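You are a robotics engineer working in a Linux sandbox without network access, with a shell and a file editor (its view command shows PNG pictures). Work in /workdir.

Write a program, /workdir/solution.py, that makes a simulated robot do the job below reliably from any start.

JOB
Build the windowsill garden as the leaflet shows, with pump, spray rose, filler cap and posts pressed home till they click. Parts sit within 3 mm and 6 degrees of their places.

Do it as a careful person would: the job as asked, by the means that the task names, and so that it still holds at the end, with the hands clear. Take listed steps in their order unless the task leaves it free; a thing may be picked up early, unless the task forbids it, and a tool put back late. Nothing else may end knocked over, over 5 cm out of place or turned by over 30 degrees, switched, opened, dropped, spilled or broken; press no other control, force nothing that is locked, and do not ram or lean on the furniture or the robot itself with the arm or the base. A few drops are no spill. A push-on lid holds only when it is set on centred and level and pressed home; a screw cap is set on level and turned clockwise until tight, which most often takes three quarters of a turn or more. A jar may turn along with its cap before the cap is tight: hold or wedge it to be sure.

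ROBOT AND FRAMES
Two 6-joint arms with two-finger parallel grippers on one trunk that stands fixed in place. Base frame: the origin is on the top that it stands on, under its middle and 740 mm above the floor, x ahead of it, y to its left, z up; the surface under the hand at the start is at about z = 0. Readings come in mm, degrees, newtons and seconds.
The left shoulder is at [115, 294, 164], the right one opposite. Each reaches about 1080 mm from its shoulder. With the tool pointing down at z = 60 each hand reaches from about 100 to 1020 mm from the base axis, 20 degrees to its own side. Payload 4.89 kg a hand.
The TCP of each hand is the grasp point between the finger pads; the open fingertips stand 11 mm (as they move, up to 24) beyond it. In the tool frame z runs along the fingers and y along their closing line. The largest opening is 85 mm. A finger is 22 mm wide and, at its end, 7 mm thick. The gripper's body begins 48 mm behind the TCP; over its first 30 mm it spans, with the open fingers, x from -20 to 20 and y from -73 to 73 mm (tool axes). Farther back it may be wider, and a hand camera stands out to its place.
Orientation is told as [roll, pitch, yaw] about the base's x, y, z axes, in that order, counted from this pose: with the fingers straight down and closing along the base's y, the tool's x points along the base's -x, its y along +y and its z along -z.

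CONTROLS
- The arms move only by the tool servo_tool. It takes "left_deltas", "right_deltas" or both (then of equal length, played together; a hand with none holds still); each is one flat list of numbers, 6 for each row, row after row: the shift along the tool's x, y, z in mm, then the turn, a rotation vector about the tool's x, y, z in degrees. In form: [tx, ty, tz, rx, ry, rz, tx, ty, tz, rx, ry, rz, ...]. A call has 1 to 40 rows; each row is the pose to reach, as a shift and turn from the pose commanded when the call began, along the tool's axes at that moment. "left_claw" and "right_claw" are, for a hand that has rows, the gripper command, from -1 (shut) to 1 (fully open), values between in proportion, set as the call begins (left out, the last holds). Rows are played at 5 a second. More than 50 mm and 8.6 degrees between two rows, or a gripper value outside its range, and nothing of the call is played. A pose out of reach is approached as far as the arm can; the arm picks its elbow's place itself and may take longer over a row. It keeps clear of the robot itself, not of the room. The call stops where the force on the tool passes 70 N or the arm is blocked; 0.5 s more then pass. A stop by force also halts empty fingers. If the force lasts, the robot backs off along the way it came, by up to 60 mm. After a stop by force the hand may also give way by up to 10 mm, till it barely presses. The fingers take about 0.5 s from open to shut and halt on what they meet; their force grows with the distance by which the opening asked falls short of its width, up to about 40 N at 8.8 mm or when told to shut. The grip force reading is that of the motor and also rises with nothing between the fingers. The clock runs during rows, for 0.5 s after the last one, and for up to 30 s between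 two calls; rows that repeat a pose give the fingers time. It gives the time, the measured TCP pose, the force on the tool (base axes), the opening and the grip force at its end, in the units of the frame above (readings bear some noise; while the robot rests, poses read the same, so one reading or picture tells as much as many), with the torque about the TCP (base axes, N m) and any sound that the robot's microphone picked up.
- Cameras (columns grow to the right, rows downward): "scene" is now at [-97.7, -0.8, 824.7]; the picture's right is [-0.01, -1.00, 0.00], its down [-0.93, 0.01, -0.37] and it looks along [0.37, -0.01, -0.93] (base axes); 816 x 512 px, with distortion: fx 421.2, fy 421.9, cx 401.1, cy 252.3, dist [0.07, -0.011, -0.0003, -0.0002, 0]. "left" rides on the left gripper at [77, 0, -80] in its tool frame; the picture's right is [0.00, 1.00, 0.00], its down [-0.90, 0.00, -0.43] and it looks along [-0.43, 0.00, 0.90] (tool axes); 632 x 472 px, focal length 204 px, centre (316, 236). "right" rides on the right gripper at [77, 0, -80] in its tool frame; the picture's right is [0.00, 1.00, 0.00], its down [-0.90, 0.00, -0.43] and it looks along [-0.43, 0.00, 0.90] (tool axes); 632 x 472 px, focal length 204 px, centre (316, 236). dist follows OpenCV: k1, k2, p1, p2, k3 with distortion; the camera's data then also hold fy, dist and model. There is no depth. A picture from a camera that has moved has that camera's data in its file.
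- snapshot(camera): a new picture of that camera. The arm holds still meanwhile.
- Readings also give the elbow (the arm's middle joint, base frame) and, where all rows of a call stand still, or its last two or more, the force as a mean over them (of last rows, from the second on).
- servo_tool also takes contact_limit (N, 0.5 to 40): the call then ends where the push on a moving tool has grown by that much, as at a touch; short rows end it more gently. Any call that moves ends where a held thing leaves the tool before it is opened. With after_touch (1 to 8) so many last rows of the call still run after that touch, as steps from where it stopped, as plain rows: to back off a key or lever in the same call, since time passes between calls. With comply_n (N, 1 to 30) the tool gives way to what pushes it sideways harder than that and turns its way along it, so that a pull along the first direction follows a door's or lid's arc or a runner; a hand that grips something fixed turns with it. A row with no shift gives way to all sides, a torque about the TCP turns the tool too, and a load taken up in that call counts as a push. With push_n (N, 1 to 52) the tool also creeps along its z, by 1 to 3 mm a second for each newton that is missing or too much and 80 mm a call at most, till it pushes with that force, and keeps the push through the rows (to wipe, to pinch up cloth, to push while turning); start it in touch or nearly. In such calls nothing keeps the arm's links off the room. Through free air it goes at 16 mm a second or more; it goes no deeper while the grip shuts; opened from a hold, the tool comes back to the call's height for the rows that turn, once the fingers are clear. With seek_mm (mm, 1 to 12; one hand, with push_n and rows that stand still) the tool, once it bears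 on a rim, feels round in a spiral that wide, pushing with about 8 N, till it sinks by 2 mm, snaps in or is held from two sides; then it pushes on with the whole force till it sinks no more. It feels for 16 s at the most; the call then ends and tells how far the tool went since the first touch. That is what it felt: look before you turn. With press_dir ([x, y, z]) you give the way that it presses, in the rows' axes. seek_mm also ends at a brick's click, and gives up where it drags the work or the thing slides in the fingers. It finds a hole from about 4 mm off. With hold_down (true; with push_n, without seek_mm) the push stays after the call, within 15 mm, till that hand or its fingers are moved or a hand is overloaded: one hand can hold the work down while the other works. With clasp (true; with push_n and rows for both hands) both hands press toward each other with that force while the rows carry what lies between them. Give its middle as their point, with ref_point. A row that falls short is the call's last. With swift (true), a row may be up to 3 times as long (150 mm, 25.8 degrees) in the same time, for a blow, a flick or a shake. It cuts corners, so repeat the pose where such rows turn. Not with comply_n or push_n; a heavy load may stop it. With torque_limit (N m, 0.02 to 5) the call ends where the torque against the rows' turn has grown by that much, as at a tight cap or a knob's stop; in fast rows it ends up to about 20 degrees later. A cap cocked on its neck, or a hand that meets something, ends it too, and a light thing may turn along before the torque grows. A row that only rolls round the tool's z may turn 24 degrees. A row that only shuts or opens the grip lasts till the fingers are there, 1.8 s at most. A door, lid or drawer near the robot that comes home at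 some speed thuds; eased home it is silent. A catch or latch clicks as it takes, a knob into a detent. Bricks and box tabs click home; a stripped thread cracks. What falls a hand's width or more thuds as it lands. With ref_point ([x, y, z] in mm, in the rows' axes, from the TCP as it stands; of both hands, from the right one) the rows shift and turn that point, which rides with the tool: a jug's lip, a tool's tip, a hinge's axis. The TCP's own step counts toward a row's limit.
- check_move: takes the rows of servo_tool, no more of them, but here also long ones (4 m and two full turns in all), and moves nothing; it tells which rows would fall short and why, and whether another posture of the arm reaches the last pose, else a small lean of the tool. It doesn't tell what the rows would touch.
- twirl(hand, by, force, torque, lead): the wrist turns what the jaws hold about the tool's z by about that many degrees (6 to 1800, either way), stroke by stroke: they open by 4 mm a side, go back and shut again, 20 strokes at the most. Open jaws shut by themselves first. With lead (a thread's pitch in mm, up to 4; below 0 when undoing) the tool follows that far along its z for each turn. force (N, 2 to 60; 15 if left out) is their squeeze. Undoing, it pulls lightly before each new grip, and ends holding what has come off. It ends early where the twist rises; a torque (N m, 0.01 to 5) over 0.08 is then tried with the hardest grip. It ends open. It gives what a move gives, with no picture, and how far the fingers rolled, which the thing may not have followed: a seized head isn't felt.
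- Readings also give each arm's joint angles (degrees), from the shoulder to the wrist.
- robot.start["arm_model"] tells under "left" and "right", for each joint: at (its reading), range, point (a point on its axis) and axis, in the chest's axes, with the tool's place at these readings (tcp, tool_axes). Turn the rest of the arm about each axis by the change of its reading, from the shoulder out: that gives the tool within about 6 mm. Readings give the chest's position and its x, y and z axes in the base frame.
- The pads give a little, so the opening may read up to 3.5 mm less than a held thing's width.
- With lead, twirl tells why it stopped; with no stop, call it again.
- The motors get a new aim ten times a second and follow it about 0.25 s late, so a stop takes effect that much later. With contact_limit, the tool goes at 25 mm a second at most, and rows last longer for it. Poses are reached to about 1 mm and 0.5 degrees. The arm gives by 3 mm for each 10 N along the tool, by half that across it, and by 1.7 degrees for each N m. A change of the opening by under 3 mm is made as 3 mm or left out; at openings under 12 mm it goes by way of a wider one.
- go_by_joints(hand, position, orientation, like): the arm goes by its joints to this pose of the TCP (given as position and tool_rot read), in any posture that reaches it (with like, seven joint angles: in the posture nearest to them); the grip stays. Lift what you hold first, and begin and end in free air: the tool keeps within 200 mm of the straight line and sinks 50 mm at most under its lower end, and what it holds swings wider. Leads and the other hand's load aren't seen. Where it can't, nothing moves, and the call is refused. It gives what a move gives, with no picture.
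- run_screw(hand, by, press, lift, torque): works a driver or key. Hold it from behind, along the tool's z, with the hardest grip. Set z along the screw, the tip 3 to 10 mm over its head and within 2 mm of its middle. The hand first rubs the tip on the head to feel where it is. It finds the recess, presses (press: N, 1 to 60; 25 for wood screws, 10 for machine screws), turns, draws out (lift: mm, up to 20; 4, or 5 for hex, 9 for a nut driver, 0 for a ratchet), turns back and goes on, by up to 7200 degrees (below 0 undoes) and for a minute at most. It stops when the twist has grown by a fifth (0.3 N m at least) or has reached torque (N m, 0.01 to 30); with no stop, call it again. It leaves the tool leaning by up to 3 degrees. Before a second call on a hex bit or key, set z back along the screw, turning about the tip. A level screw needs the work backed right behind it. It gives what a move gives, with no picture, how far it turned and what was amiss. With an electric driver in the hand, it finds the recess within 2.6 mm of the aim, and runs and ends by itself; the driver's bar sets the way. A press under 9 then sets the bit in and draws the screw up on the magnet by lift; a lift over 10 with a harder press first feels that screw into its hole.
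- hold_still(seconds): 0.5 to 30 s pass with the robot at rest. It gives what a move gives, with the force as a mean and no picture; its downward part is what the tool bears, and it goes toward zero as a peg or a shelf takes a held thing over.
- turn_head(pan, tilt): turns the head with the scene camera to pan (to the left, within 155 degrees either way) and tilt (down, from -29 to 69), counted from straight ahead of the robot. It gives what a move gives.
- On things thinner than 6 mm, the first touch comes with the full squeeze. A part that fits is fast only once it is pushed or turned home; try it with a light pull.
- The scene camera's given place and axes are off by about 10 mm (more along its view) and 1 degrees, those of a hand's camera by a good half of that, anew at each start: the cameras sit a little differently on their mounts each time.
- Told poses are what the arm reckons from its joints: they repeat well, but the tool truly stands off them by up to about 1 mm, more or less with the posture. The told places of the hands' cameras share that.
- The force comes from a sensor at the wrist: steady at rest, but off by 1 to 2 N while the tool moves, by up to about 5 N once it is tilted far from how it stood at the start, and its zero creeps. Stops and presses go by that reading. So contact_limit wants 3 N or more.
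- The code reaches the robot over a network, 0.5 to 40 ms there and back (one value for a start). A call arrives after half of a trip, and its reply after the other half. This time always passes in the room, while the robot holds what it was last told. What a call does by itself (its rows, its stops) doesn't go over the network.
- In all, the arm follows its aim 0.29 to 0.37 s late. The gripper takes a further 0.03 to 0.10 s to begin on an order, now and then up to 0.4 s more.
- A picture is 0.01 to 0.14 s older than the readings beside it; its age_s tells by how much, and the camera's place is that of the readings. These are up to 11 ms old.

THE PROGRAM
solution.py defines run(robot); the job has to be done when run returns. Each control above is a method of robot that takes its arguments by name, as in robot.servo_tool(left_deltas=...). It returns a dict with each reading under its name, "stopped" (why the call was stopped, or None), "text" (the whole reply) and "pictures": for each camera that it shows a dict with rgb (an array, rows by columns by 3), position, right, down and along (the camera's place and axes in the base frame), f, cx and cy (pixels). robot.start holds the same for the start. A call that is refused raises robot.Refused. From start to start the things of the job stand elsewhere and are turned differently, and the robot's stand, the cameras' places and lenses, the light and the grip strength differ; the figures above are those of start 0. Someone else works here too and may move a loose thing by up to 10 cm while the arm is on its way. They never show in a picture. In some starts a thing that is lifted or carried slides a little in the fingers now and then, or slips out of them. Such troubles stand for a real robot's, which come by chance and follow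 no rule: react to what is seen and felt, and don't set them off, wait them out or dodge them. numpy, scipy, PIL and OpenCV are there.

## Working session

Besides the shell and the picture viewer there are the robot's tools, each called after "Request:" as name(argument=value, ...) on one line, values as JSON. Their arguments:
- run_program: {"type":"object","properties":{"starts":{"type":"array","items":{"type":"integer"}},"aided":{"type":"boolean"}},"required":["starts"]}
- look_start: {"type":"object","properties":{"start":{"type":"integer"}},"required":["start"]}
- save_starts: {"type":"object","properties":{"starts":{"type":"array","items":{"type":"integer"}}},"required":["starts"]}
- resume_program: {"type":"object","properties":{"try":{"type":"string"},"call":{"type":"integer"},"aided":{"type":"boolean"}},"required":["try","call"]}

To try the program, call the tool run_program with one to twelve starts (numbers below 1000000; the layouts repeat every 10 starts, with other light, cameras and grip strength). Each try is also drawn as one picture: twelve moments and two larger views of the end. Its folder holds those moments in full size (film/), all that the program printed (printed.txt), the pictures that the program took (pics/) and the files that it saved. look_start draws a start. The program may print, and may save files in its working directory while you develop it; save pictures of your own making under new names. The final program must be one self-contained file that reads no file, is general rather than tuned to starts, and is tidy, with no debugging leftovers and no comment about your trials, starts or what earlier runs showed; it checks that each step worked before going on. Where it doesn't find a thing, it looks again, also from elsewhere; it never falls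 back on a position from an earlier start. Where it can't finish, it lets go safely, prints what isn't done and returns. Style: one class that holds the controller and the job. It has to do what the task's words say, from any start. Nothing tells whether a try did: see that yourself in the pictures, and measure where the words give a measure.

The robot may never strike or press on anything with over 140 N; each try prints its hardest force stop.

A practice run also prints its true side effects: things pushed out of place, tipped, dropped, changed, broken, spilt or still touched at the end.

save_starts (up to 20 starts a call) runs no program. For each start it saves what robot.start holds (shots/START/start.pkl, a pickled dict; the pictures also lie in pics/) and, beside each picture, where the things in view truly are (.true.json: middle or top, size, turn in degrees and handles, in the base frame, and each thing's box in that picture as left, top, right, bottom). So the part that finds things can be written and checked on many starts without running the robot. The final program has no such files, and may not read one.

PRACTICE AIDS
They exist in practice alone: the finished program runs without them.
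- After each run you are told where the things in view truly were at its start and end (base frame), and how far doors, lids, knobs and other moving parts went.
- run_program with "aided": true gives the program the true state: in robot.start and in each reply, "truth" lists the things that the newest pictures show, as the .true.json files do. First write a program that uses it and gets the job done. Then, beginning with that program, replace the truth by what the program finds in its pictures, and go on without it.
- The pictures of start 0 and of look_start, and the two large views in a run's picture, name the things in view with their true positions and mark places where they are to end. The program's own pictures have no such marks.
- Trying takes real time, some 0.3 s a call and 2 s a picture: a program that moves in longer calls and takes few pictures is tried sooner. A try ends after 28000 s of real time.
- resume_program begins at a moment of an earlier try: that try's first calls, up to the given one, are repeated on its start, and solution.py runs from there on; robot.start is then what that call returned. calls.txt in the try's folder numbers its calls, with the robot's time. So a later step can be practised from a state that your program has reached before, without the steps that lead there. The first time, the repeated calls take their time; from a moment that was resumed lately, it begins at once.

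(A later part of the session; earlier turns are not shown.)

```bash
cd /workdir/src; cat 20_arm.py 30_motion.py 50_world.py
```

```text
    # ------------------------------------------------------------------ arm model

    @staticmethod
    def mirror(hand):
        return np.diag([1.0, 1.0 if hand == 'right' else -1.0, 1.0, 1.0])

    def links(self, hand, joints):
        """The poses of shoulder, upper arm, forearm, wrist and tool for a stack of joint angles."""
        q = np.atleast_2d(joints).T
        shoulder = shift(*SHOULDER) @ turn('z', q[0])
        upper = shoulder @ turn('y', q[1])
        fore = upper @ shift(z=UPPER_ARM) @ turn('y', q[2])
        wrist = fore @ shift(0, WRIST_SIDE, FOREARM) @ turn('y', -q[3])
        tool = wrist @ shift(WRIST_LINK) @ turn('x', 90 - q[4]) @ turn('z', -q[5]) @ DOWNWARD @ shift(z=HAND_LENGTH)
        side = self.mirror(hand)
        return [side @ shoulder, side @ upper, side @ fore, side @ wrist, side @ tool @ side]

    def postures(self, hand, poses):
        """The joint angles that put the tool at each pose; NaN where it is out of reach."""
        side = self.mirror(hand)
        poses = side @ np.reshape(poses, (-1, 4, 4)) @ side
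        centre = poses[:, :3, 3] - HAND_LENGTH * poses[:, :3, 2] - SHOULDER
        with np.errstate(invalid='ignore'):
            radial = np.sqrt(centre[:, 0] ** 2 + centre[:, 1] ** 2 - WRIST_SIDE ** 2)
            pan = np.degrees(np.arctan2(centre[:, 1], centre[:, 0]) - np.arctan2(WRIST_SIDE, radial))
            rest = turn('z', -pan) @ poses @ DOWNWARD
            pitch = np.arctan2(rest[:, 0, 2], rest[:, 2, 2])
            out, up = radial - WRIST_LINK * np.cos(pitch), centre[:, 2] + WRIST_LINK * np.sin(pitch)
            elbow = np.arccos((out ** 2 + up ** 2 - UPPER_ARM ** 2 - FOREARM ** 2) / (2 * UPPER_ARM * FOREARM))
            lift = np.arctan2(out, up) - np.arctan2(FOREARM * np.sin(elbow), UPPER_ARM + FOREARM * np.cos(elbow))
            joints = np.degrees(np.stack([np.radians(wrap(pan)), lift, elbow, lift + elbow - pitch,
                                          np.arccos(np.clip(-rest[:, 1, 2], -1, 1)),
                                          -np.arctan2(rest[:, 1, 0], rest[:, 1, 1])], 1))
            joints[~((joints >= JOINT_LOW) & (joints <= JOINT_HIGH)).all(1) | (radial < 40)] = np.nan
        return joints

    @staticmethod
    def hand_balls(opening):
        """Balls that cover the fingers, the gripper's body and the camera, in the tool frame."""
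        tip, inner = fingertip(opening), opening / 2
        finger = np.r_[balls([-7.5, inner + 3.5, tip - 3.5], [7.5, inner + 3.5, tip - 3.5], 3.8, 3),
                       balls([-4.5, inner + 6.5, tip - 13], [-4.5, inner + 6.5, tip - 35], 7, 3),
                       balls([4.5, inner + 6.5, tip - 13], [4.5, inner + 6.5, tip - 35], 7, 3),
                       [[0, inner + 16, tip - 54, 16], [0, 52, -72, 21], [0, 18, -72, 24]]]
        body = np.r_[balls([0, 0, -115], [0, 0, -185], 42, 3), [[-42, 0, -105, 28], [81, 0, -100, 22], [52, 0, -114, 14]]]
        return np.r_[finger, finger * [1, -1, 1, 1], body]

    def arm_balls(self, hand, joints, opening, load=None):
        """Centres and radii of the balls that cover shoulder, upper arm, forearm, wrist and hand."""
        covers = [np.r_[balls([0, 0, -90], [0, 0, 0], 66, 3), balls([0, 50, 0], [0, 160, 0], 62, 3)],
                  np.r_[balls([0, 138, 60], [0, 138, 365], 52, 7), balls([0, 25, 425], [0, 165, 425], 60, 3)],
                  np.r_[[[0, 7, 55, 54]], balls([0, 7, 105], [0, 7, 345], 43, 6)],
                  np.r_[balls([0, -140, 0], [0, -45, 0], 43, 3), balls([-20, 0, 0], [105, 0, 0], 44, 4)],
                  np.r_[self.hand_balls(opening), balls([0, 0, -220], [0, 0, -260], 43, 2)]]
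        if load is not None:
            covers[-1] = np.r_[covers[-1], load]
        return [(carry(link, cover[:, :3]), cover[:, 3]) for link, cover in zip(self.links(hand, joints), covers)]

    def clearance(self, hand, joints, blocks, opening=FULL_OPENING, load=None, floor=0.0, beside=PARKED):
        """The least gap to the blocks, the floor and the robot itself, for each set of joint angles.

        beside is the posture of the other arm.
        """
        shoulder, upper, fore, wrist, tool = self.arm_balls(hand, joints, opening, load)
        others = self.arm_balls(self.other(hand), beside, FULL_OPENING)
        centres = np.concatenate([part[0] for part in (upper, fore, wrist, tool)], 1)
        radii = np.concatenate([part[1] for part in (upper, fore, wrist, tool)])
        # The links get more room than the fingers.
        radii = radii + np.where(radii > 30, 10.0, 0.0)
        gaps = [(distance_to_blocks(centres, blocks).min(-1) - radii).min(-1),
                (distance_to_blocks(shoulder[0][:, -1], blocks) - shoulder[1][-1]).min(-1),
                (centres[..., 2] - radii).min(-1) - floor,
                gap_between(centres, radii, np.concatenate([part[0] for part in others], 1),
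                            np.concatenate([part[1] for part in others])) - 25]
        for outer, inner in ((tool, fore), (tool, upper), (tool, shoulder), (wrist, upper), (wrist, shoulder),
                             (fore, shoulder)):
            gaps.append(gap_between(*outer, *inner) - (18 if outer is tool else 6))
        return np.min(gaps, 0)

    # ------------------------------------------------------------------ planning

    @staticmethod
    def between(start, end, step=2.0):
        count = int(np.abs((end - start) * JOINT_WEIGHT).max() / step) + 2
        return np.linspace(start, end, count)

    def at_height(self, hand, joints, low, high=np.inf):
        """The posture with the tool brought between two heights, drawn in toward the shoulder if need be."""
        pose = self.links(hand, joints)[-1][0]
        inward = carry(self.mirror(hand), [SHOULDER])[0, :2] - pose[:2, 3]
        rise = np.clip(pose[2, 3], low, high) - pose[2, 3]
        found = self.postures(hand, [shift(*inward * drawn / norm(inward), rise) @ pose for drawn in (0, 40, 90, 160)])
        return np.r_[found[np.isfinite(found).all(1)], [joints]][0]

    def plan(self, hand, goal, load):
        """Corner points of a clear way through joint space, or None. A load stays low and over the table if it can."""
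        start, blocks = self.joints(hand), self.obstacles()

        def gaps(joints, floor=PART_HEIGHT):
            return self.clearance(hand, joints, blocks, self.opening(hand), load, floor, self.joints(self.other(hand)))

        def free(a, b):
            way = self.between(a, b, 1.0)
            # Close to an end that lies in a narrow place, the way may be as narrow as that end.
            needed = np.full(len(way), TRAVEL_MARGIN)
            for end, gap in zip((start, goal), ends):
                needed = np.minimum(needed, gap - 0.5 + np.abs((way - end) * JOINT_WEIGHT).max(1))
            slopes = np.radians(np.cumsum(way[:, 1:4] * [1, 1, -1], 1))
            if (np.sin(slopes) @ [UPPER_ARM, FOREARM, WRIST_LINK]).min() < 35:
                return False
            if np.isfinite(ceiling):
                track = carry(inverse(self.table.pose), self.links(hand, way)[-1][:, :3, 3])
                if (np.abs(track) > [*TABLE + 10, ceiling]).any():
                    return False
            return all((gaps(way[k::4]) >= needed[k::4]).all() for k in range(min(4, len(way))))

        if gaps(goal, 0.0)[0] < 0:
            return None
        ends, level = gaps([start, goal]), self.links(hand, [start, goal])[-1][:, 2, 3].max(initial=170)
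        for ceiling in [level + 70] * (load is not None) + [np.inf]:
            for height in (-np.inf, 130, 170, 220, 280, 350, 430, 520):
                way = [start, self.at_height(hand, start, height), self.at_height(hand, goal, height), goal]
                if all(free(a, b) for a, b in zip(way, way[1:])):
                    return self.straighten(way, free)
            way = self.explore(hand, start, goal, free, ceiling)
            if way:
                return self.straighten(way, free)
        return None

    def explore(self, hand, start, goal, free, ceiling):
        """Grows a tree of free moves from each end until the two meet."""
        trees = [[[start]], [[goal]]]
        for tree, root in zip(trees, (start, goal)):
            # Folded up, the arm can swing past the mast.
            folded = [np.r_[root[0], -33, elbow, elbow - 33, 90, root[5]] for elbow in (135, 110, 85)]
            for aim in [self.at_height(hand, root, height) for height in (130, 220, 350)] + folded:
                tree += [way + [aim] for way in tree if free(way[-1], aim)][:1]
        for attempt in range(1500):
            growing, meeting = trees[::1 - 2 * (attempt % 2)]
            aim = self.random.uniform(JOINT_LOW, JOINT_HIGH)
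            if attempt % 4 < 2:
                aim = self.random.normal(growing[self.random.integers(len(growing))][-1], 10 / JOINT_WEIGHT)
            aim[3:5] = self.random.normal([aim[1] + aim[2], 90], 15)
            aim = self.at_height(hand, np.clip(aim, JOINT_LOW, JOINT_HIGH), 120, ceiling - 30)
            for tree in (growing, meeting):
                spans = norm((np.array([way[-1] for way in tree]) - aim) * JOINT_WEIGHT)
                near = tree[spans.argmin()]
                if tree is growing:
                    aim = near[-1] + (aim - near[-1]) * min(1.0, self.random.uniform(5, 35) / spans.min())
                if not free(near[-1], aim):
                    break
                tree.append(near + [aim])
            else:
                return trees[0][-1] + trees[1][-1][-2::-1]
        return None

    @staticmethod
    def straighten(way, free):
        kept, index = [way[0]], 0
        while index < len(way) - 1:
            index = next(k for k in range(len(way) - 1, index, -1) if k == index + 1 or free(way[index], way[k]))
            kept.append(way[index])
        return kept

    # ------------------------------------------------------------------ readings and motion

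    @staticmethod
    def other(hand):
        return 'left' if hand == 'right' else 'right'

    def tool(self, hand):
        pose = shift(*self.state[hand + '_position'])
        pose[:3, :3] = Rotation.from_euler('xyz', self.state[hand + '_tool_rot'], degrees=True).as_matrix()
        return pose @ DOWNWARD

    def joints(self, hand):
        return np.delete(np.array(self.state[hand + '_joint angles'], float), 2)

    def opening(self, hand):
        return float(self.state[hand + '_finger_gap'])

    def force(self, hand):
        return np.array(self.state.get(hand + '_mean force', self.state[hand + '_ft_force']), float)

    def load(self, hand):
        """The force on a hand beyond what it read when it last rested in free air."""
        return self.force(hand) - self.unloaded[hand]

    def call(self, control, **arguments):
        self.state = getattr(self.robot, control)(**arguments)
        self.heard += self.state.get('heard') or ''

    def rest(self, hand):
        """Lets a hand come to rest in free air."""
        self.call('hold_still', seconds=0.5)
        self.aim[hand], self.unloaded[hand] = self.tool(hand), self.force(hand)

    def play(self, hand, poses, opening=None, **options):
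        """Plays tool poses as the rows of servo_tool; tells why it was stopped, or None."""
        if opening is not None:
            options[hand + '_claw'] = float(np.clip(2 * opening / FULL_OPENING - 1, -1, 1))
        while len(poses):
            rows = np.array([untwist(inverse(self.aim[hand]) @ pose) for pose in poses[:40]])
            # Near half a turn the rotation vectors of the rows jump apart, so a new call begins there.
            count = 1 + np.append(norm(np.diff(rows[:, 3:], axis=0)) > 8.3, True).argmax()
            options[hand + '_deltas'] = [round(float(value), 4) for value in rows[:count].ravel()]
            self.call('servo_tool', **options)
            self.aim[hand], poses, stopped = poses[count - 1], poses[count:], self.state['stopped']
            if stopped:
                self.aim[hand] = self.tool(hand) @ shift(*-GIVE * (self.load(hand) @ self.tool(hand)[:3, :3]))
                if self.carried and 'left the tool' in stopped:
                    raise InterruptedError(stopped)
                return stopped
            if OUT_OF_REACH in self.state['text']:
                self.rest(hand)
                return OUT_OF_REACH
        return None

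    def glide(self, hand, goal, step=20.0, **options):
        """Moves the tool along a straight line."""
        start = self.aim[hand]
        move = untwist(inverse(start) @ goal)
        count = int(max(norm(move[:3]) / step, norm(move[3:]) / 5.0)) + 1
        return self.play(hand, [start @ twist(move * k / count) for k in range(1, count + 1)] + [goal], **options)

    def set_opening(self, hand, opening):
        return self.play(hand, [self.aim[hand]] * 3, opening)

    def follow(self, hand, way, pace):
        """Moves along corner points in joint space, easing into each; pace is the longest row in mm."""
        rows = []
        for start, end in zip(way, way[1:]):
            joints = self.between(start, end, 0.5)
            poses = self.links(hand, joints)[-1]
            steps = np.array([untwist(inverse(a) @ b) for a, b in zip(poses, poses[1:])])
            effort = np.max([norm(steps[:, :3]) / pace, norm(steps[:, 3:]) / 7.0,
                             np.abs(np.diff(joints, axis=0)).max(1) / 9.0], 0)
            done = np.r_[0, np.cumsum(effort)]
            speeds = np.r_[0.35, 0.7, np.ones(max(int(done[-1]) - 1, 0)), 0.7, 0.35]
            shares = np.interp(np.cumsum(speeds) / speeds.sum() * done[-1], done, np.linspace(0, 1, len(done)))
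            rows += list(self.links(hand, start + shares[:, None] * (end - start))[-1])
        return self.play(hand, rows + rows[-1:])

    def travel(self, hand, goal, load=None):
        """Takes the tool to a pose on a way that is clear of all that is known."""
        target = self.postures(hand, goal)[0]
        for _ in range(2 if np.isfinite(target).all() else 0):
            way = self.plan(hand, target, load)
            stopped = self.follow(hand, way, 45.0 if load is None else 35.0) if way else OUT_OF_REACH
            if stopped != OUT_OF_REACH:
                return stopped is None
        return False

    def parked(self, hand, posture=PARKED):
        return np.abs(self.joints(hand) - posture).max() < 3

    def park(self, hand, posture=PARKED):
        return self.parked(hand, posture) or self.travel(hand, self.links(hand, posture)[-1][0])

    def make_way(self, hand, beside=PARKED):
        """Parks the other arm, if need be after this one."""
        return self.park(self.other(hand), beside) or self.park(hand) and self.park(self.other(hand), beside)

    def rise(self, hand):
        """Lifts a hand straight out of surroundings that are not known yet."""
        pose = self.tool(hand)
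        inward = carry(self.mirror(hand), [SHOULDER])[0, :2] - pose[:2, 3]
        drawn = inward * max(1 - 560 / norm(inward), 0)
        self.glide(hand, shift(z=max(340 - pose[2, 3], 0)) @ pose, 40)
        self.glide(hand, shift(*drawn, 470 - pose[2, 3]) @ pose, 40)

    # ------------------------------------------------------------------ what is known of the surroundings

    @staticmethod
    def blocks_of(kind, pose):
        """Upright blocks that cover a thing at a pose."""
        blocks = SHAPES[kind].blocks.copy()
        middles = carry(pose, np.c_[blocks[:, :2], blocks[:, 6:].mean(1)])
        half = np.c_[blocks[:, 3:5], (blocks[:, 7] - blocks[:, 6]) / 2]
        yaw = heading(pose)
        if tilt_of(pose) > 8:
            yaw = np.degrees(np.arctan2(pose[1, 2], pose[0, 2]))
            half[:, :2] += blocks[:, 5:6]
            half = half @ np.abs(turn('z', -yaw) @ pose)[:3, :3].T
            blocks[:, 5] = 0
        return np.c_[middles[:, :2], np.full(len(blocks), yaw), half[:, :2], blocks[:, 5],
                     middles[:, 2] - half[:, 2], middles[:, 2] + half[:, 2]]

    def solids(self, *ignored):
        kept = [thing for thing in self.things if not any(thing is other for other in ignored)]
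        return np.concatenate([MAST] + [self.blocks_of(thing.kind, thing.pose) for thing in kept])

    def obstacles(self, *ignored):
        """Lost things still count where they were; until the table is found, so does all low space ahead."""
        if self.table is None:
            return np.r_[MAST, [block(1000, 0, 650, 1500, 0, 420)]]
        return np.concatenate([self.solids(self.carried, *ignored)]
                              + [self.blocks_of(ghost.kind, ghost.pose) for ghost in self.ghosts])

    def screens(self, view, *ignored):
        """All that may hide something in a picture, the arms included."""
        if 'arms' not in view.maps:
            view.maps['arms'] = np.array([
                drum(0.9 * radius, z - 0.8 * radius, z + 0.8 * radius, x, y) for hand in HANDS
                for centres, radii in self.arm_balls(hand, view.joints[hand], FULL_OPENING)[:4 + (hand != view.hand)]
                for (x, y, z), radius in zip(centres[0], radii) if radius > 15])
        return np.r_[self.solids(*ignored), view.maps['arms']]

    def add(self, kind, pose, fallen=False):
        self.things.append(SimpleNamespace(kind=kind, form=SHAPES[kind], pose=pose, seat=None, fallen=fallen))
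        if not self.missing(kind):
            self.ghosts = [ghost for ghost in self.ghosts if ghost.kind != kind]
        return self.things[-1]

    def lose(self, thing):
        self.things = [other for other in self.things if other is not thing]
        self.ghosts = [ghost for ghost in self.ghosts if ghost is not thing] + [thing]

    def all_of(self, kind):
        return [thing for thing in self.things if thing.kind == kind]

    def free_places(self, step, gap, *ignored, back=470):
        """A grid of places on the table that keep a gap from all that is known."""
        places = carry(self.table.pose, [(x, y, 0) for x in range(-620, 621, step) for y in range(-470, back + 1, step)])
        blocks = np.r_[self.solids(*ignored), [drum(70, 0, 100, SHOULDER[0], side * SHOULDER[1]) for side in (-1, 1)]]
        blocks = blocks[blocks[:, 6] < 40]
        return np.concatenate([some[distance_to_blocks(some + 8 * UP, blocks).min(1) > gap]
                               for some in np.array_split(places, len(places) // 4000 + 1)])

    def landing_places(self):
        """A fine grid of places where a fallen part may lie: on or behind the table, on deck or holder, in the tank."""
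        places = [self.free_places(5, 5, back=600)]
        for thing in self.all_of('deck') + self.all_of('holder') + [self.tank] * (self.base() is self.tank):
            half_x, half_y, level = thing.form.blocks[0, [3, 4, 7]]
            grid = carry(thing.pose, list(product(np.arange(5 - half_x, half_x, 5), np.arange(5 - half_y, half_y, 5), [level])))
            places.append(grid[distance_to_blocks(grid + 8 * UP, self.solids()).min(1) > 6])
        return np.concatenate(places)

    def on_top(self, point):
        """A point, raised out of whatever low thing stands there."""
        column = point + np.arange(160, -1, -5)[:, None] * UP
        free = np.logical_and.accumulate(distance_to_blocks(column, self.solids()).min(1) > 7)
        return column[max(free.sum() - 1, 0)]

    def base(self):
        """The large part of the garden that is best seen from above."""
        return next((deck for deck in self.all_of('deck') if deck.seat is not None), self.tank)

    def move_garden(self, pose):
        """Takes a new pose of the garden's base, for all that is seated."""
        change = pose @ inverse(self.base().pose)
        for thing in self.things:
            if thing.seat is not None:
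                thing.pose = change @ thing.pose
```

```bash
cd /workdir/src; cat 55_survey.py 60_grasp.py
```

```text
    # ------------------------------------------------------------------ looking around

    def look_at(self, point, distance, hands=HANDS, ignored=()):
        """Takes a picture of a point from a side that it has not been seen from; None if there is no way to."""
        earlier = np.array([self.camera(view)[:3, 3] - point for view in self.views] + [1e4 * UP])
        earlier = earlier[norm(earlier) < 1.6 * distance]
        choices = []
        for hand in hands:
            yaw, pitch, stretch = (axis.ravel() for axis in np.meshgrid(np.arange(0, 360, 20), [-45, -20, 0, 20],
                                                                        [1.0, 1.3, 1.7]))
            poses = turn('z', yaw) @ turn('y', pitch) @ DOWNWARD
            sights = poses[:, :3, :3] @ SIGHT
            eyes = point - sights * (distance * stretch)[:, None]
            poses[:, :3, 3] = eyes - poses[:, :3, :3] @ CAMERA
            joints = self.postures(hand, poses)
            for k in np.flatnonzero(np.isfinite(joints).all(1)):
                sameness = (-earlier @ sights[k] / norm(earlier)).max(initial=0.6)
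                choices.append((np.abs((joints[k] - self.joints(hand)) * JOINT_WEIGHT).max() / 80 + 4 * stretch[k]
                                + abs(pitch[k] + 15) / 40 + 8 * sameness + (not self.parked(self.other(hand)))
                                + self.random.uniform(0, 0.3), hand, poses[k], joints[k], eyes[k]))
        blocks, solids, tries = self.obstacles(), self.solids(*ignored), 6
        for _, hand, pose, joints, eye in sorted(choices, key=lambda choice: choice[0])[:200]:
            if (distance_to_blocks(np.linspace(point, eye, 40)[3:], solids).min() > 3
                    and self.clearance(hand, joints, blocks, floor=PART_HEIGHT)[0] > TRAVEL_MARGIN + 5):
                if self.make_way(hand) and self.travel(hand, pose):
                    return self.snap(hand)
                tries -= 1
                if not tries:
                    break
        return None

    def overview(self, turned):
        """Pictures all round from high up, with each hand in turn."""
        for hand in HANDS:
            self.park(self.other(hand))
            side = self.mirror(hand)
            for x, yaw, pitch in ((480, -75, 0), (480, 0, -22), (480, 80, 0), (400, 140, 8)):
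                pose = shift(x, -150 - 2 * turned, 470) @ turn('z', yaw + turned) @ turn('y', pitch) @ DOWNWARD
                self.travel(hand, side @ pose @ side)
                self.snap(hand)

    def find_workplace(self):
        """Finds tank, deck, table and leaflet in the pictures so far, and sets the cameras right by them."""
        views, self.things, self.table = self.views, [], None
        self.mount = {hand: np.eye(4) for hand in HANDS}
        for kind in ('tank', 'deck'):
            self.add(kind, self.search(views, SHAPES[kind], shift(450, -50), (350, 560, 90), 16, 6, 4)[0])
        if min(self.calibrate(views, self.things, (8, 6, 4, 3, 2, 1.5)).values()) < 0.55:
            return False
        self.tank = self.things[0]
        # The tank stands toward the back of the table.
        poses = np.array([self.search(views, SHAPES['table'], self.tank.pose @ turn('z', flip) @ shift(y=-130),
                                      (120, 100, 10), 15, 2, 4)[0] for flip in (0, 180)])
        self.table = self.add('table', poses[self.rate(views, poses, SHAPES['table'].marks, 2).argmax()])
        self.add('leaflet', self.search(views, SHAPES['leaflet'], self.table.pose @ shift(0, 200), (520, 200, 24),
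                                        16, 6, 4)[0])
        self.calibrate(views, self.things, (4, 3, 2, 1.5))
        self.balance(views, self.table)
        return True

    def find_large(self, kind):
        """Finds a long thing that lies on the table, looking from elsewhere as long as the pictures leave a doubt."""
        form, self.sought = SHAPES[kind], []
        for looks in range(8):
            poses = self.search(self.views, form, self.table.pose, (620, 470, 90), 14, 6 if form.colour else 10, 4,
                                form.colour is not None)
            seen = [(self.witnesses(self.views, pose, form), pose) for pose in poses]
            fits = [self.settle(views, pose, form, reaches=(6, 4, 3, 2, 1.5)) for views, pose in seen if views]
            if len(form.rolls) and any(ghost.kind == kind for ghost in self.ghosts):
                fits += [(pose, score) for score, _, pose in self.askew(self.views[-4:], kind)]
            pose, score = max(fits + [(None, 0)], key=lambda one: one[1])
            if score > SURE + 0.1 - 0.015 * looks:
                return self.add(kind, pose)
            middle = carry(pose, [form.middle])[0] if score > 0.45 else None
            if middle is None or any(norm(middle - other) < 100 for other in self.sought):
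                middle = self.least_seen()
            self.sought.append(middle)
            self.look_at(middle, 350)
        return None

    def least_seen(self):
        """The free part of the table that the pictures so far show worst; near where a thing was lost, if one was."""
        places = self.free_places(30, 15) + 20 * UP
        seen = sum(self.in_sight(view, places, self.screens(view)) * (300 / norm(places - self.camera(view)[:3, 3])) ** 3
                   for view in self.views) + sum(norm(places - point) < 110 for point in self.sought)
        want = np.exp(-2.5 * seen) * np.ones(len(places))
        for ghost in self.ghosts[-1:]:
            want *= np.exp(-norm(places - ghost.pose[:3, 3]) / 120)
        return places[(np.clip(1 - norm(places[:, None] - places) / 200, 0, 1) @ want * want ** 0.3).argmax()]

    def missing(self, kind):
        return len(self.all_of(kind)) < SHAPES[kind].count

    def find_small(self, places, kinds, fallen):
        """Adds the missing parts that close pictures surely show, and gives the places of doubtful sightings.

        How a fallen part lies is believed only once it has been seen from three sides.
        """
        found, doubts = [], []
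        for kind in filter(self.missing, kinds):
            stances = SHAPES[kind].stances[:2 if kind == 'dome' else None]
            stances = stances if fallen else stances[kind == 'pump':][:1]
            found += self.sightings(self.views, kind, places, stances)
            if fallen and self.sought and sum(self.shows(view, self.sought[-1]) for view in self.views) > 2:
                found += self.in_seats(self.views, kind)
                if all(score < SURE + 0.15 or name != kind for score, name, _ in found):
                    found += [one for one in self.leaning(self.views, kind, self.sought[-1]) if one[0] > 0.35]
        found = [(score, kind, pose, middle, sum(self.shows(view, self.on_top(middle)) for view in self.views))
                 for score, kind, pose in found for middle in carry(pose, [SHAPES[kind].middle])]
        for score, kind, pose, middle, sides in sorted(found, key=lambda one: -one[0] - 0.06 * fallen * min(one[4], 2)):
            others = doubts + [carry(thing.pose, [thing.form.middle])[0] for thing in self.all_of(kind)]
            if self.missing(kind) and all(norm(middle - other) > 25 for other in others):
                if sides > 2 * fallen and score > SURE - 0.03 * fallen * min(sides - 1, 4):
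                    thing = self.add(kind, pose, fallen)
                    if fallen and kind in TELLING:
                        self.orient(thing)
                elif len(doubts) < sum(SHAPES[kind].count - len(self.all_of(kind)) for kind in kinds):
                    doubts.append(middle)
        return doubts

    def hunt(self, kinds, fallen=False):
        """Looks at doubtful sightings and badly seen places until no part of these kinds is missing."""
        self.sought = []
        for _ in range(16):
            doubts = self.find_small(self.landing_places() if fallen else self.free_places(5, 6), kinds, fallen)
            if not any(map(self.missing, kinds)):
                break
            doubts += [carry(ghost.pose, [ghost.form.middle])[0] for ghost in self.ghosts[::-1] if ghost.kind in kinds]
            doubts = [point for point in map(self.on_top, doubts)
                      if sum(norm(point - other) < 30 for other in self.sought) < 2 + fallen]
            known, doubts = len(self.views), doubts[:1] if fallen else doubts
            for point in sorted(doubts, key=lambda place: place[1]):
                if not any(self.shows(view, point, CLOSE - 30) for view in self.views[known:]):
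                    self.look_at(point, 150 + np.ptp(SHAPES[kinds[0]].skin, axis=0).max() if fallen else 230)
            self.sought += doubts or [self.least_seen()]
            if not doubts:
                self.look_at(self.sought[-1], 330)

    def orient(self, thing, least=-np.inf):
        """Turns a thing over or round if the pictures show its telling marks that way, with at least that evidence."""
        flip, marks = TELLING[thing.kind]
        views = self.witnesses(self.views, thing.pose, thing.form, thing)

        def evidence(pose):
            matches = [self.match_edges(view, pose, marks, 1.5, self.screens(view, thing)) for view in views]
            if marks.colour:
                return sum(self.sample(self.tint(match.view, marks.colour), match.pixels).sum() for match in matches)
            return (self.support(matches) - PRESENT) * sum(len(match.edges) for match in matches)

        if views and (abs(thing.pose[2, 2]) < 0.5 or thing.kind in ('deck', 'cap')):
            turned = self.settle(views, thing.pose @ flip, thing.form, thing)[0]
            if evidence(turned) > max(evidence(thing.pose), least):
                thing.pose = turned

    def find_posts(self, holder, least=0.0):
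        """Adds the missing posts that stand in the holder."""
        form = SHAPES['post']
        poses = [holder.pose @ shift(x, 0, 32 - POST_FOOT) for x in (-50, 0, 50)]
        fits = [self.settle(views, pose, form, reaches=(2, 1.5)) for pose in poses
                for views in [self.witnesses(self.views, pose, form)] if views]
        for pose, score in sorted(fits, key=lambda one: -one[1]):
            if self.missing('post') and score > least and all(norm(pose - post.pose).max() > 20 for post in self.all_of('post')):
                self.add('post', pose)

    def seek(self, kind):
        """Looks for what is missing of a kind, first where it last was."""
        self.views = []
        for ghost in self.ghosts:
            for _ in range(2 * (ghost.kind == kind and kind not in SMALL_PARTS)):
                self.look_at(self.on_top(carry(ghost.pose, [ghost.form.middle])[0]), 300)
        if kind == 'post':
            self.seek_holder()
        if kind not in LONG_PARTS:
            self.hunt([kind], True)
        elif self.find_large(kind) and kind == 'deck':
            self.look_at(self.things[-1].pose[:3, 3] + 15 * UP, 220, ignored=self.things[-1:])
            self.orient(self.things[-1])

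    def seek_holder(self):
        """Looks for missing posts in their holder, which may have been moved."""
        for holder in self.all_of('holder'):
            views = self.witnesses(self.views, holder.pose, holder.form, holder)
            if views and not self.confirm(holder, views[:1], SURE):
                for post in self.all_of('post'):
                    if post.seat is None and tilt_of(post.pose) < 8:
                        self.lose(post)
        holder = self.find_large('holder') if self.missing('holder') else self.all_of('holder')[0]
        if holder:
            self.find_posts(holder, SURE - 0.08)

    def seek_garden(self):
        """Finds the garden again, should it have been moved."""
        base, self.views = self.base(), []
        seated = [thing for thing in self.things if thing.seat is not None]
        for _ in range(3):
            self.look_at(base.pose[:3, 3] + 50 * UP, 380, ignored=seated)
        poses = self.search(self.views, base.form, base.pose, (130, 130, 48), 12, 6, 4)
        fits = [(base.pose, 0.5)]
        for pose in poses:
            self.move_garden(pose)
            fits.append(self.fit(self.views, pose, base.form, (6, 6, 0, 0, 0, 4), (6, 4, 3, 2, 1.5), [base]))
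        self.move_garden(max(fits, key=lambda one: one[1])[0])

    def survey(self):
        """Finds everything on the table and calibrates the hand cameras on tank and deck."""
        for hand in HANDS:
            self.rise(hand)
        for turned in (0, 30, -30):
            self.overview(turned)
            if self.find_workplace():
                break
        else:
            return False
        deck, holder = self.all_of('deck')[0], self.find_large('holder')
        if holder is None:
            return False
        self.find_posts(holder)
        for hand in HANDS[::-1]:
            for thing, height, count in ((self.tank, 50, 4), (deck, 15, 1)):
                for _ in range(count):
                    self.look_at(thing.pose[:3, 3] + height * UP, 220, [hand], [thing])
        self.tank.pose = max(self.tank.pose @ turn('z', [0, 180]), key=lambda pose: sum(
            self.fill(view, pose, self.tank.form)[0] for view in self.views if (inverse(pose) @ self.camera(view))[1, 3] < -120))
        self.orient(deck)
        self.calibrate(self.views, [self.tank, deck, holder], (3, 2, 1.5, 1.5))
        self.tank.seat = np.eye(4)
        self.find_large('bar')
        self.hunt(SMALL_PARTS)
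        return True

    # ------------------------------------------------------------------ choosing grasps

    @staticmethod
    def grasps(thing):
        """The ways to take a thing as it rests: its pose in the hand, the width, and the tool poses that give both."""
        pose, found = thing.pose, []
        ground = carry(pose, thing.form.skin)[:, 2].min()
        for rank, (width, x, z, depth, axis) in enumerate(GRIPS[thing.kind]):
            if axis is not None and abs(pose[2, axis]) > 0.5:
                continue
            middle = carry(pose, [[x, 0, z]])[0]
            standing = axis is None and abs(pose[2, 2]) > 0.999
            closing = pose[:3, axis] if axis is not None else pose[:3, 1] if standing else np.cross(UP, pose[:3, 2])
            for turned in range(0, 360, 360 if standing else 30 if axis is None and abs(pose[2, 2]) > 0.97 else 180):
                level = (turn('z', np.degrees(np.arctan2(closing[1], closing[0])) - 90)
                         @ turn('x', np.degrees(np.arcsin(closing[2]))) @ turn('z', turned))
                for pitch in (0, 15, -15, 30, -30, 42, -42, 52, -52, 62, -62):
                    sunk = depth * np.cos(np.radians(pitch)) + 11 * abs(np.sin(np.radians(pitch))) + 2.5 + ground - middle[2]
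                    tool = (shift(*middle + max(sunk, 0) * UP) @ level @ turn('y', pitch) @ DOWNWARD
                            @ shift(z=depth - fingertip(width)))
                    held = inverse(tool) @ pose
                    across, along, deep = carry(held, thing.form.paint).T
                    if (sunk > depth + 3 or distance_to_blocks(carry(inverse(held), [PALM]), thing.form.blocks).min() < 25
                            or ((abs(across) < 12) & (abs(along) > width / 2 + 1) & (deep < fingertip(width))).any()):
                        continue
                    spins = np.arange(0, 360, 15) if standing else np.zeros(1)
                    seats = x == 0 and abs(held[1, 2]) < 0.03 and -held[2, 2] > np.cos(np.radians(SEAT_TILT.get(thing.kind, 2)))
                    found.append(SimpleNamespace(held=held, width=width, seats=seats, cost=1.2 * rank + max(sunk, 0) / 4,
                                                 tools=shift(*middle) @ turn('z', spins) @ shift(*-middle) @ tool))
        return found

    def effort(self, hand, tools, opening, blocks, beside):
        """How awkward each tool pose is to come down to; infinite where that can't be done."""
        costs = np.full(len(tools), np.inf)
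        tilts = np.degrees(np.arccos(np.clip(-tools[:, 2, 2], -1, 1)))
        joints = [self.postures(hand, shift(z=height) @ tools) for height in (0, 30, 60, HOVER)]
        kept = np.flatnonzero(np.isfinite(joints).all((0, 2)) & (tilts < 66))
        gaps = np.full(len(tools), np.inf)
        for level, margin in zip(joints, (1.0, 2.0, 3.0, 5.0)):
            if len(kept):
                gap = self.clearance(hand, level[kept], blocks, opening, floor=-20.0, beside=beside)
                gaps[kept] = np.minimum(gaps[kept], gap)
                kept = kept[gap > margin]
        if len(kept):
            room = np.minimum(joints[0] - JOINT_LOW, JOINT_HIGH - joints[0])[kept].min(1)
            low = self.clearance(hand, joints[0][kept], MAST, opening, beside=beside) < 1.0
            body = self.clearance(hand, joints[0][kept], MAST, opening, floor=-np.inf, beside=beside)
            sight = carry(tools[kept], np.linspace(CAMERA, (fingertip(opening) - 8) * UP, 16)[:-2])
            blind = distance_to_blocks(sight, blocks).min(axis=(1, 2)) < 4
            costs[kept] = np.where(low, np.inf, tilts[kept] / 12 + 16 / (gaps[kept] + 1) + 10 / (room + 4) + 5 * blind
                                   + 30 / (body + 4) + np.abs(joints[0][kept, 5]) / 300
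                                   + np.maximum(joints[0][kept, 0] - 70, 0) / 8)
        return costs

    def spots(self, thing, stance):
        """Poses at free places near the tank in which a thing can be set down for a new grip, with their costs."""
        stance = shift(*-carry(stance, [thing.form.middle])[0, :2], -carry(stance, thing.form.skin)[:, 2].min()) @ stance
        size = norm(carry(stance, thing.form.skin)[:, :2]).max()
        places, blocks = self.free_places(40, 20, thing), self.obstacles(thing)
        room = distance_to_blocks(places + 20 * UP, blocks).min(1) - size
        headroom = distance_to_blocks(places + 130 * UP, blocks).min(1)
        rim = (TABLE - np.abs(carry(inverse(self.table.pose), places)[:, :2])).min(1) - size
        cost = (norm(places - self.tank.pose[:3, 3]) / 300 + 3 * (norm(places - thing.pose[:3, 3]) < 60)
                + ([80, 100, 250] / np.maximum(np.c_[room - 15, headroom, rim], 1)).sum(1))
        chosen = []
        for index in cost.argsort():
            if len(chosen) < 14 and (norm(places[chosen] - places[index]) > 100).all():
                chosen.append(index)
        chosen, yaws = (axis.ravel() for axis in np.meshgrid(chosen, np.arange(SPOT_TURNS) * 360 / SPOT_TURNS))
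        ends = flat_poses(*places[chosen, :2].T, yaws) @ stance
        blocked = distance_to_blocks(carry(ends, thing.form.skin), blocks).min(axis=(1, 2)) < 25
        return SimpleNamespace(seated=False, ends=ends, costs=np.where(blocked, np.inf, RELAY + cost[chosen] - cost.min()))

    def destinations(self, thing, seat):
        """Sets of poses that a thing may be put in, with their costs: its seat, then the steps that lead there."""
        goal = None
        if seat is not None:
            ends = seat @ turn('z', np.arange(0, 360, SYMMETRY.get(thing.kind, 15)))
            goal = SimpleNamespace(seated=True, ends=ends, costs=np.zeros(len(ends)))
            yield goal
        stances = [stance for stance, least in ((np.eye(4), 0), (turn('y', 100), 143), (thing.pose, 37))
                   if tilt_of(thing.pose) >= least]
        for stance in thing.form.rests if thing.kind == 'post' else stances:
            step = self.spots(thing, stance)
            onward = self.onward(thing, step.ends, goal) if goal else np.zeros(len(step.ends))
            if thing.form.round and stance[2, 2] == 1:
                onward = np.tile(onward.reshape(SPOT_TURNS, -1).min(0), SPOT_TURNS)
            goal, step.costs = step, step.costs + onward
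            yield goal

    def putting(self, grasp, hand, goal, blocks, beside):
        """What it costs to put a thing that is held in this way into each pose of a set."""
        if goal.seated and not grasp.seats:
            return np.full(len(goal.ends), np.inf)
        return goal.costs + self.effort(hand, goal.ends @ inverse(grasp.held), grasp.width + RELEASE, blocks, beside)

    def onward(self, thing, starts, goal):
        """For each of some resting poses, what it costs to take a thing from there to a set of poses."""
        costs, blocks = np.full(len(starts), goal.costs.min() + 40), self.obstacles(thing)
        for grasp, hand in product(self.grasps(SimpleNamespace(kind=thing.kind, form=thing.form, pose=starts[0])), HANDS):
            put = self.putting(grasp, hand, goal, blocks, PARKED).min()
            if np.isfinite(put):
                picks = self.effort(hand, starts @ inverse(grasp.held), grasp.width + PLAY, blocks, PARKED)
                costs = np.minimum(costs, grasp.cost + picks + put)
        return costs

    def choose(self, thing, seat, setbacks):
        """The best way to bring a thing to its seat or a step nearer to that; None if there is none.

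        Setbacks blur the costs, so that a way that has failed is not chosen again and again.
        """
        blocks, best = self.obstacles(thing), SimpleNamespace(cost=np.inf)
        for goal in self.destinations(thing, seat):
            for beside, grasp, hand in product(PARKINGS, self.grasps(thing), HANDS):
                start = grasp.cost + 3 * (beside is not PARKINGS[0]) + 0.5 * (not self.parked(self.other(hand)))
                start += self.random.uniform(0, setbacks)
                if start + goal.costs.min() + np.degrees(np.arccos(-grasp.tools[0, 2, 2])) / 12 + 1 > best.cost:
                    continue
                picks = start + self.effort(hand, grasp.tools, grasp.width + PLAY, blocks, beside)
                picks += self.random.uniform(0, setbacks, len(picks))
                if picks.min() + goal.costs.min() + 1 < best.cost:
                    puts = self.putting(grasp, hand, goal, blocks, beside)
                    puts += self.random.uniform(0, setbacks, len(puts))
                    if picks.min() + puts.min() < best.cost:
                        best = SimpleNamespace(cost=picks.min() + puts.min(), hand=hand, beside=beside,
                                               seated=goal.seated, tool=grasp.tools[picks.argmin()], held=grasp.held,
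                                               width=grasp.width, end=goal.ends[puts.argmin()], setbacks=setbacks)
            if best.cost < 2 * RELAY + 4:
                break
        return best if np.isfinite(best.cost) else None
```

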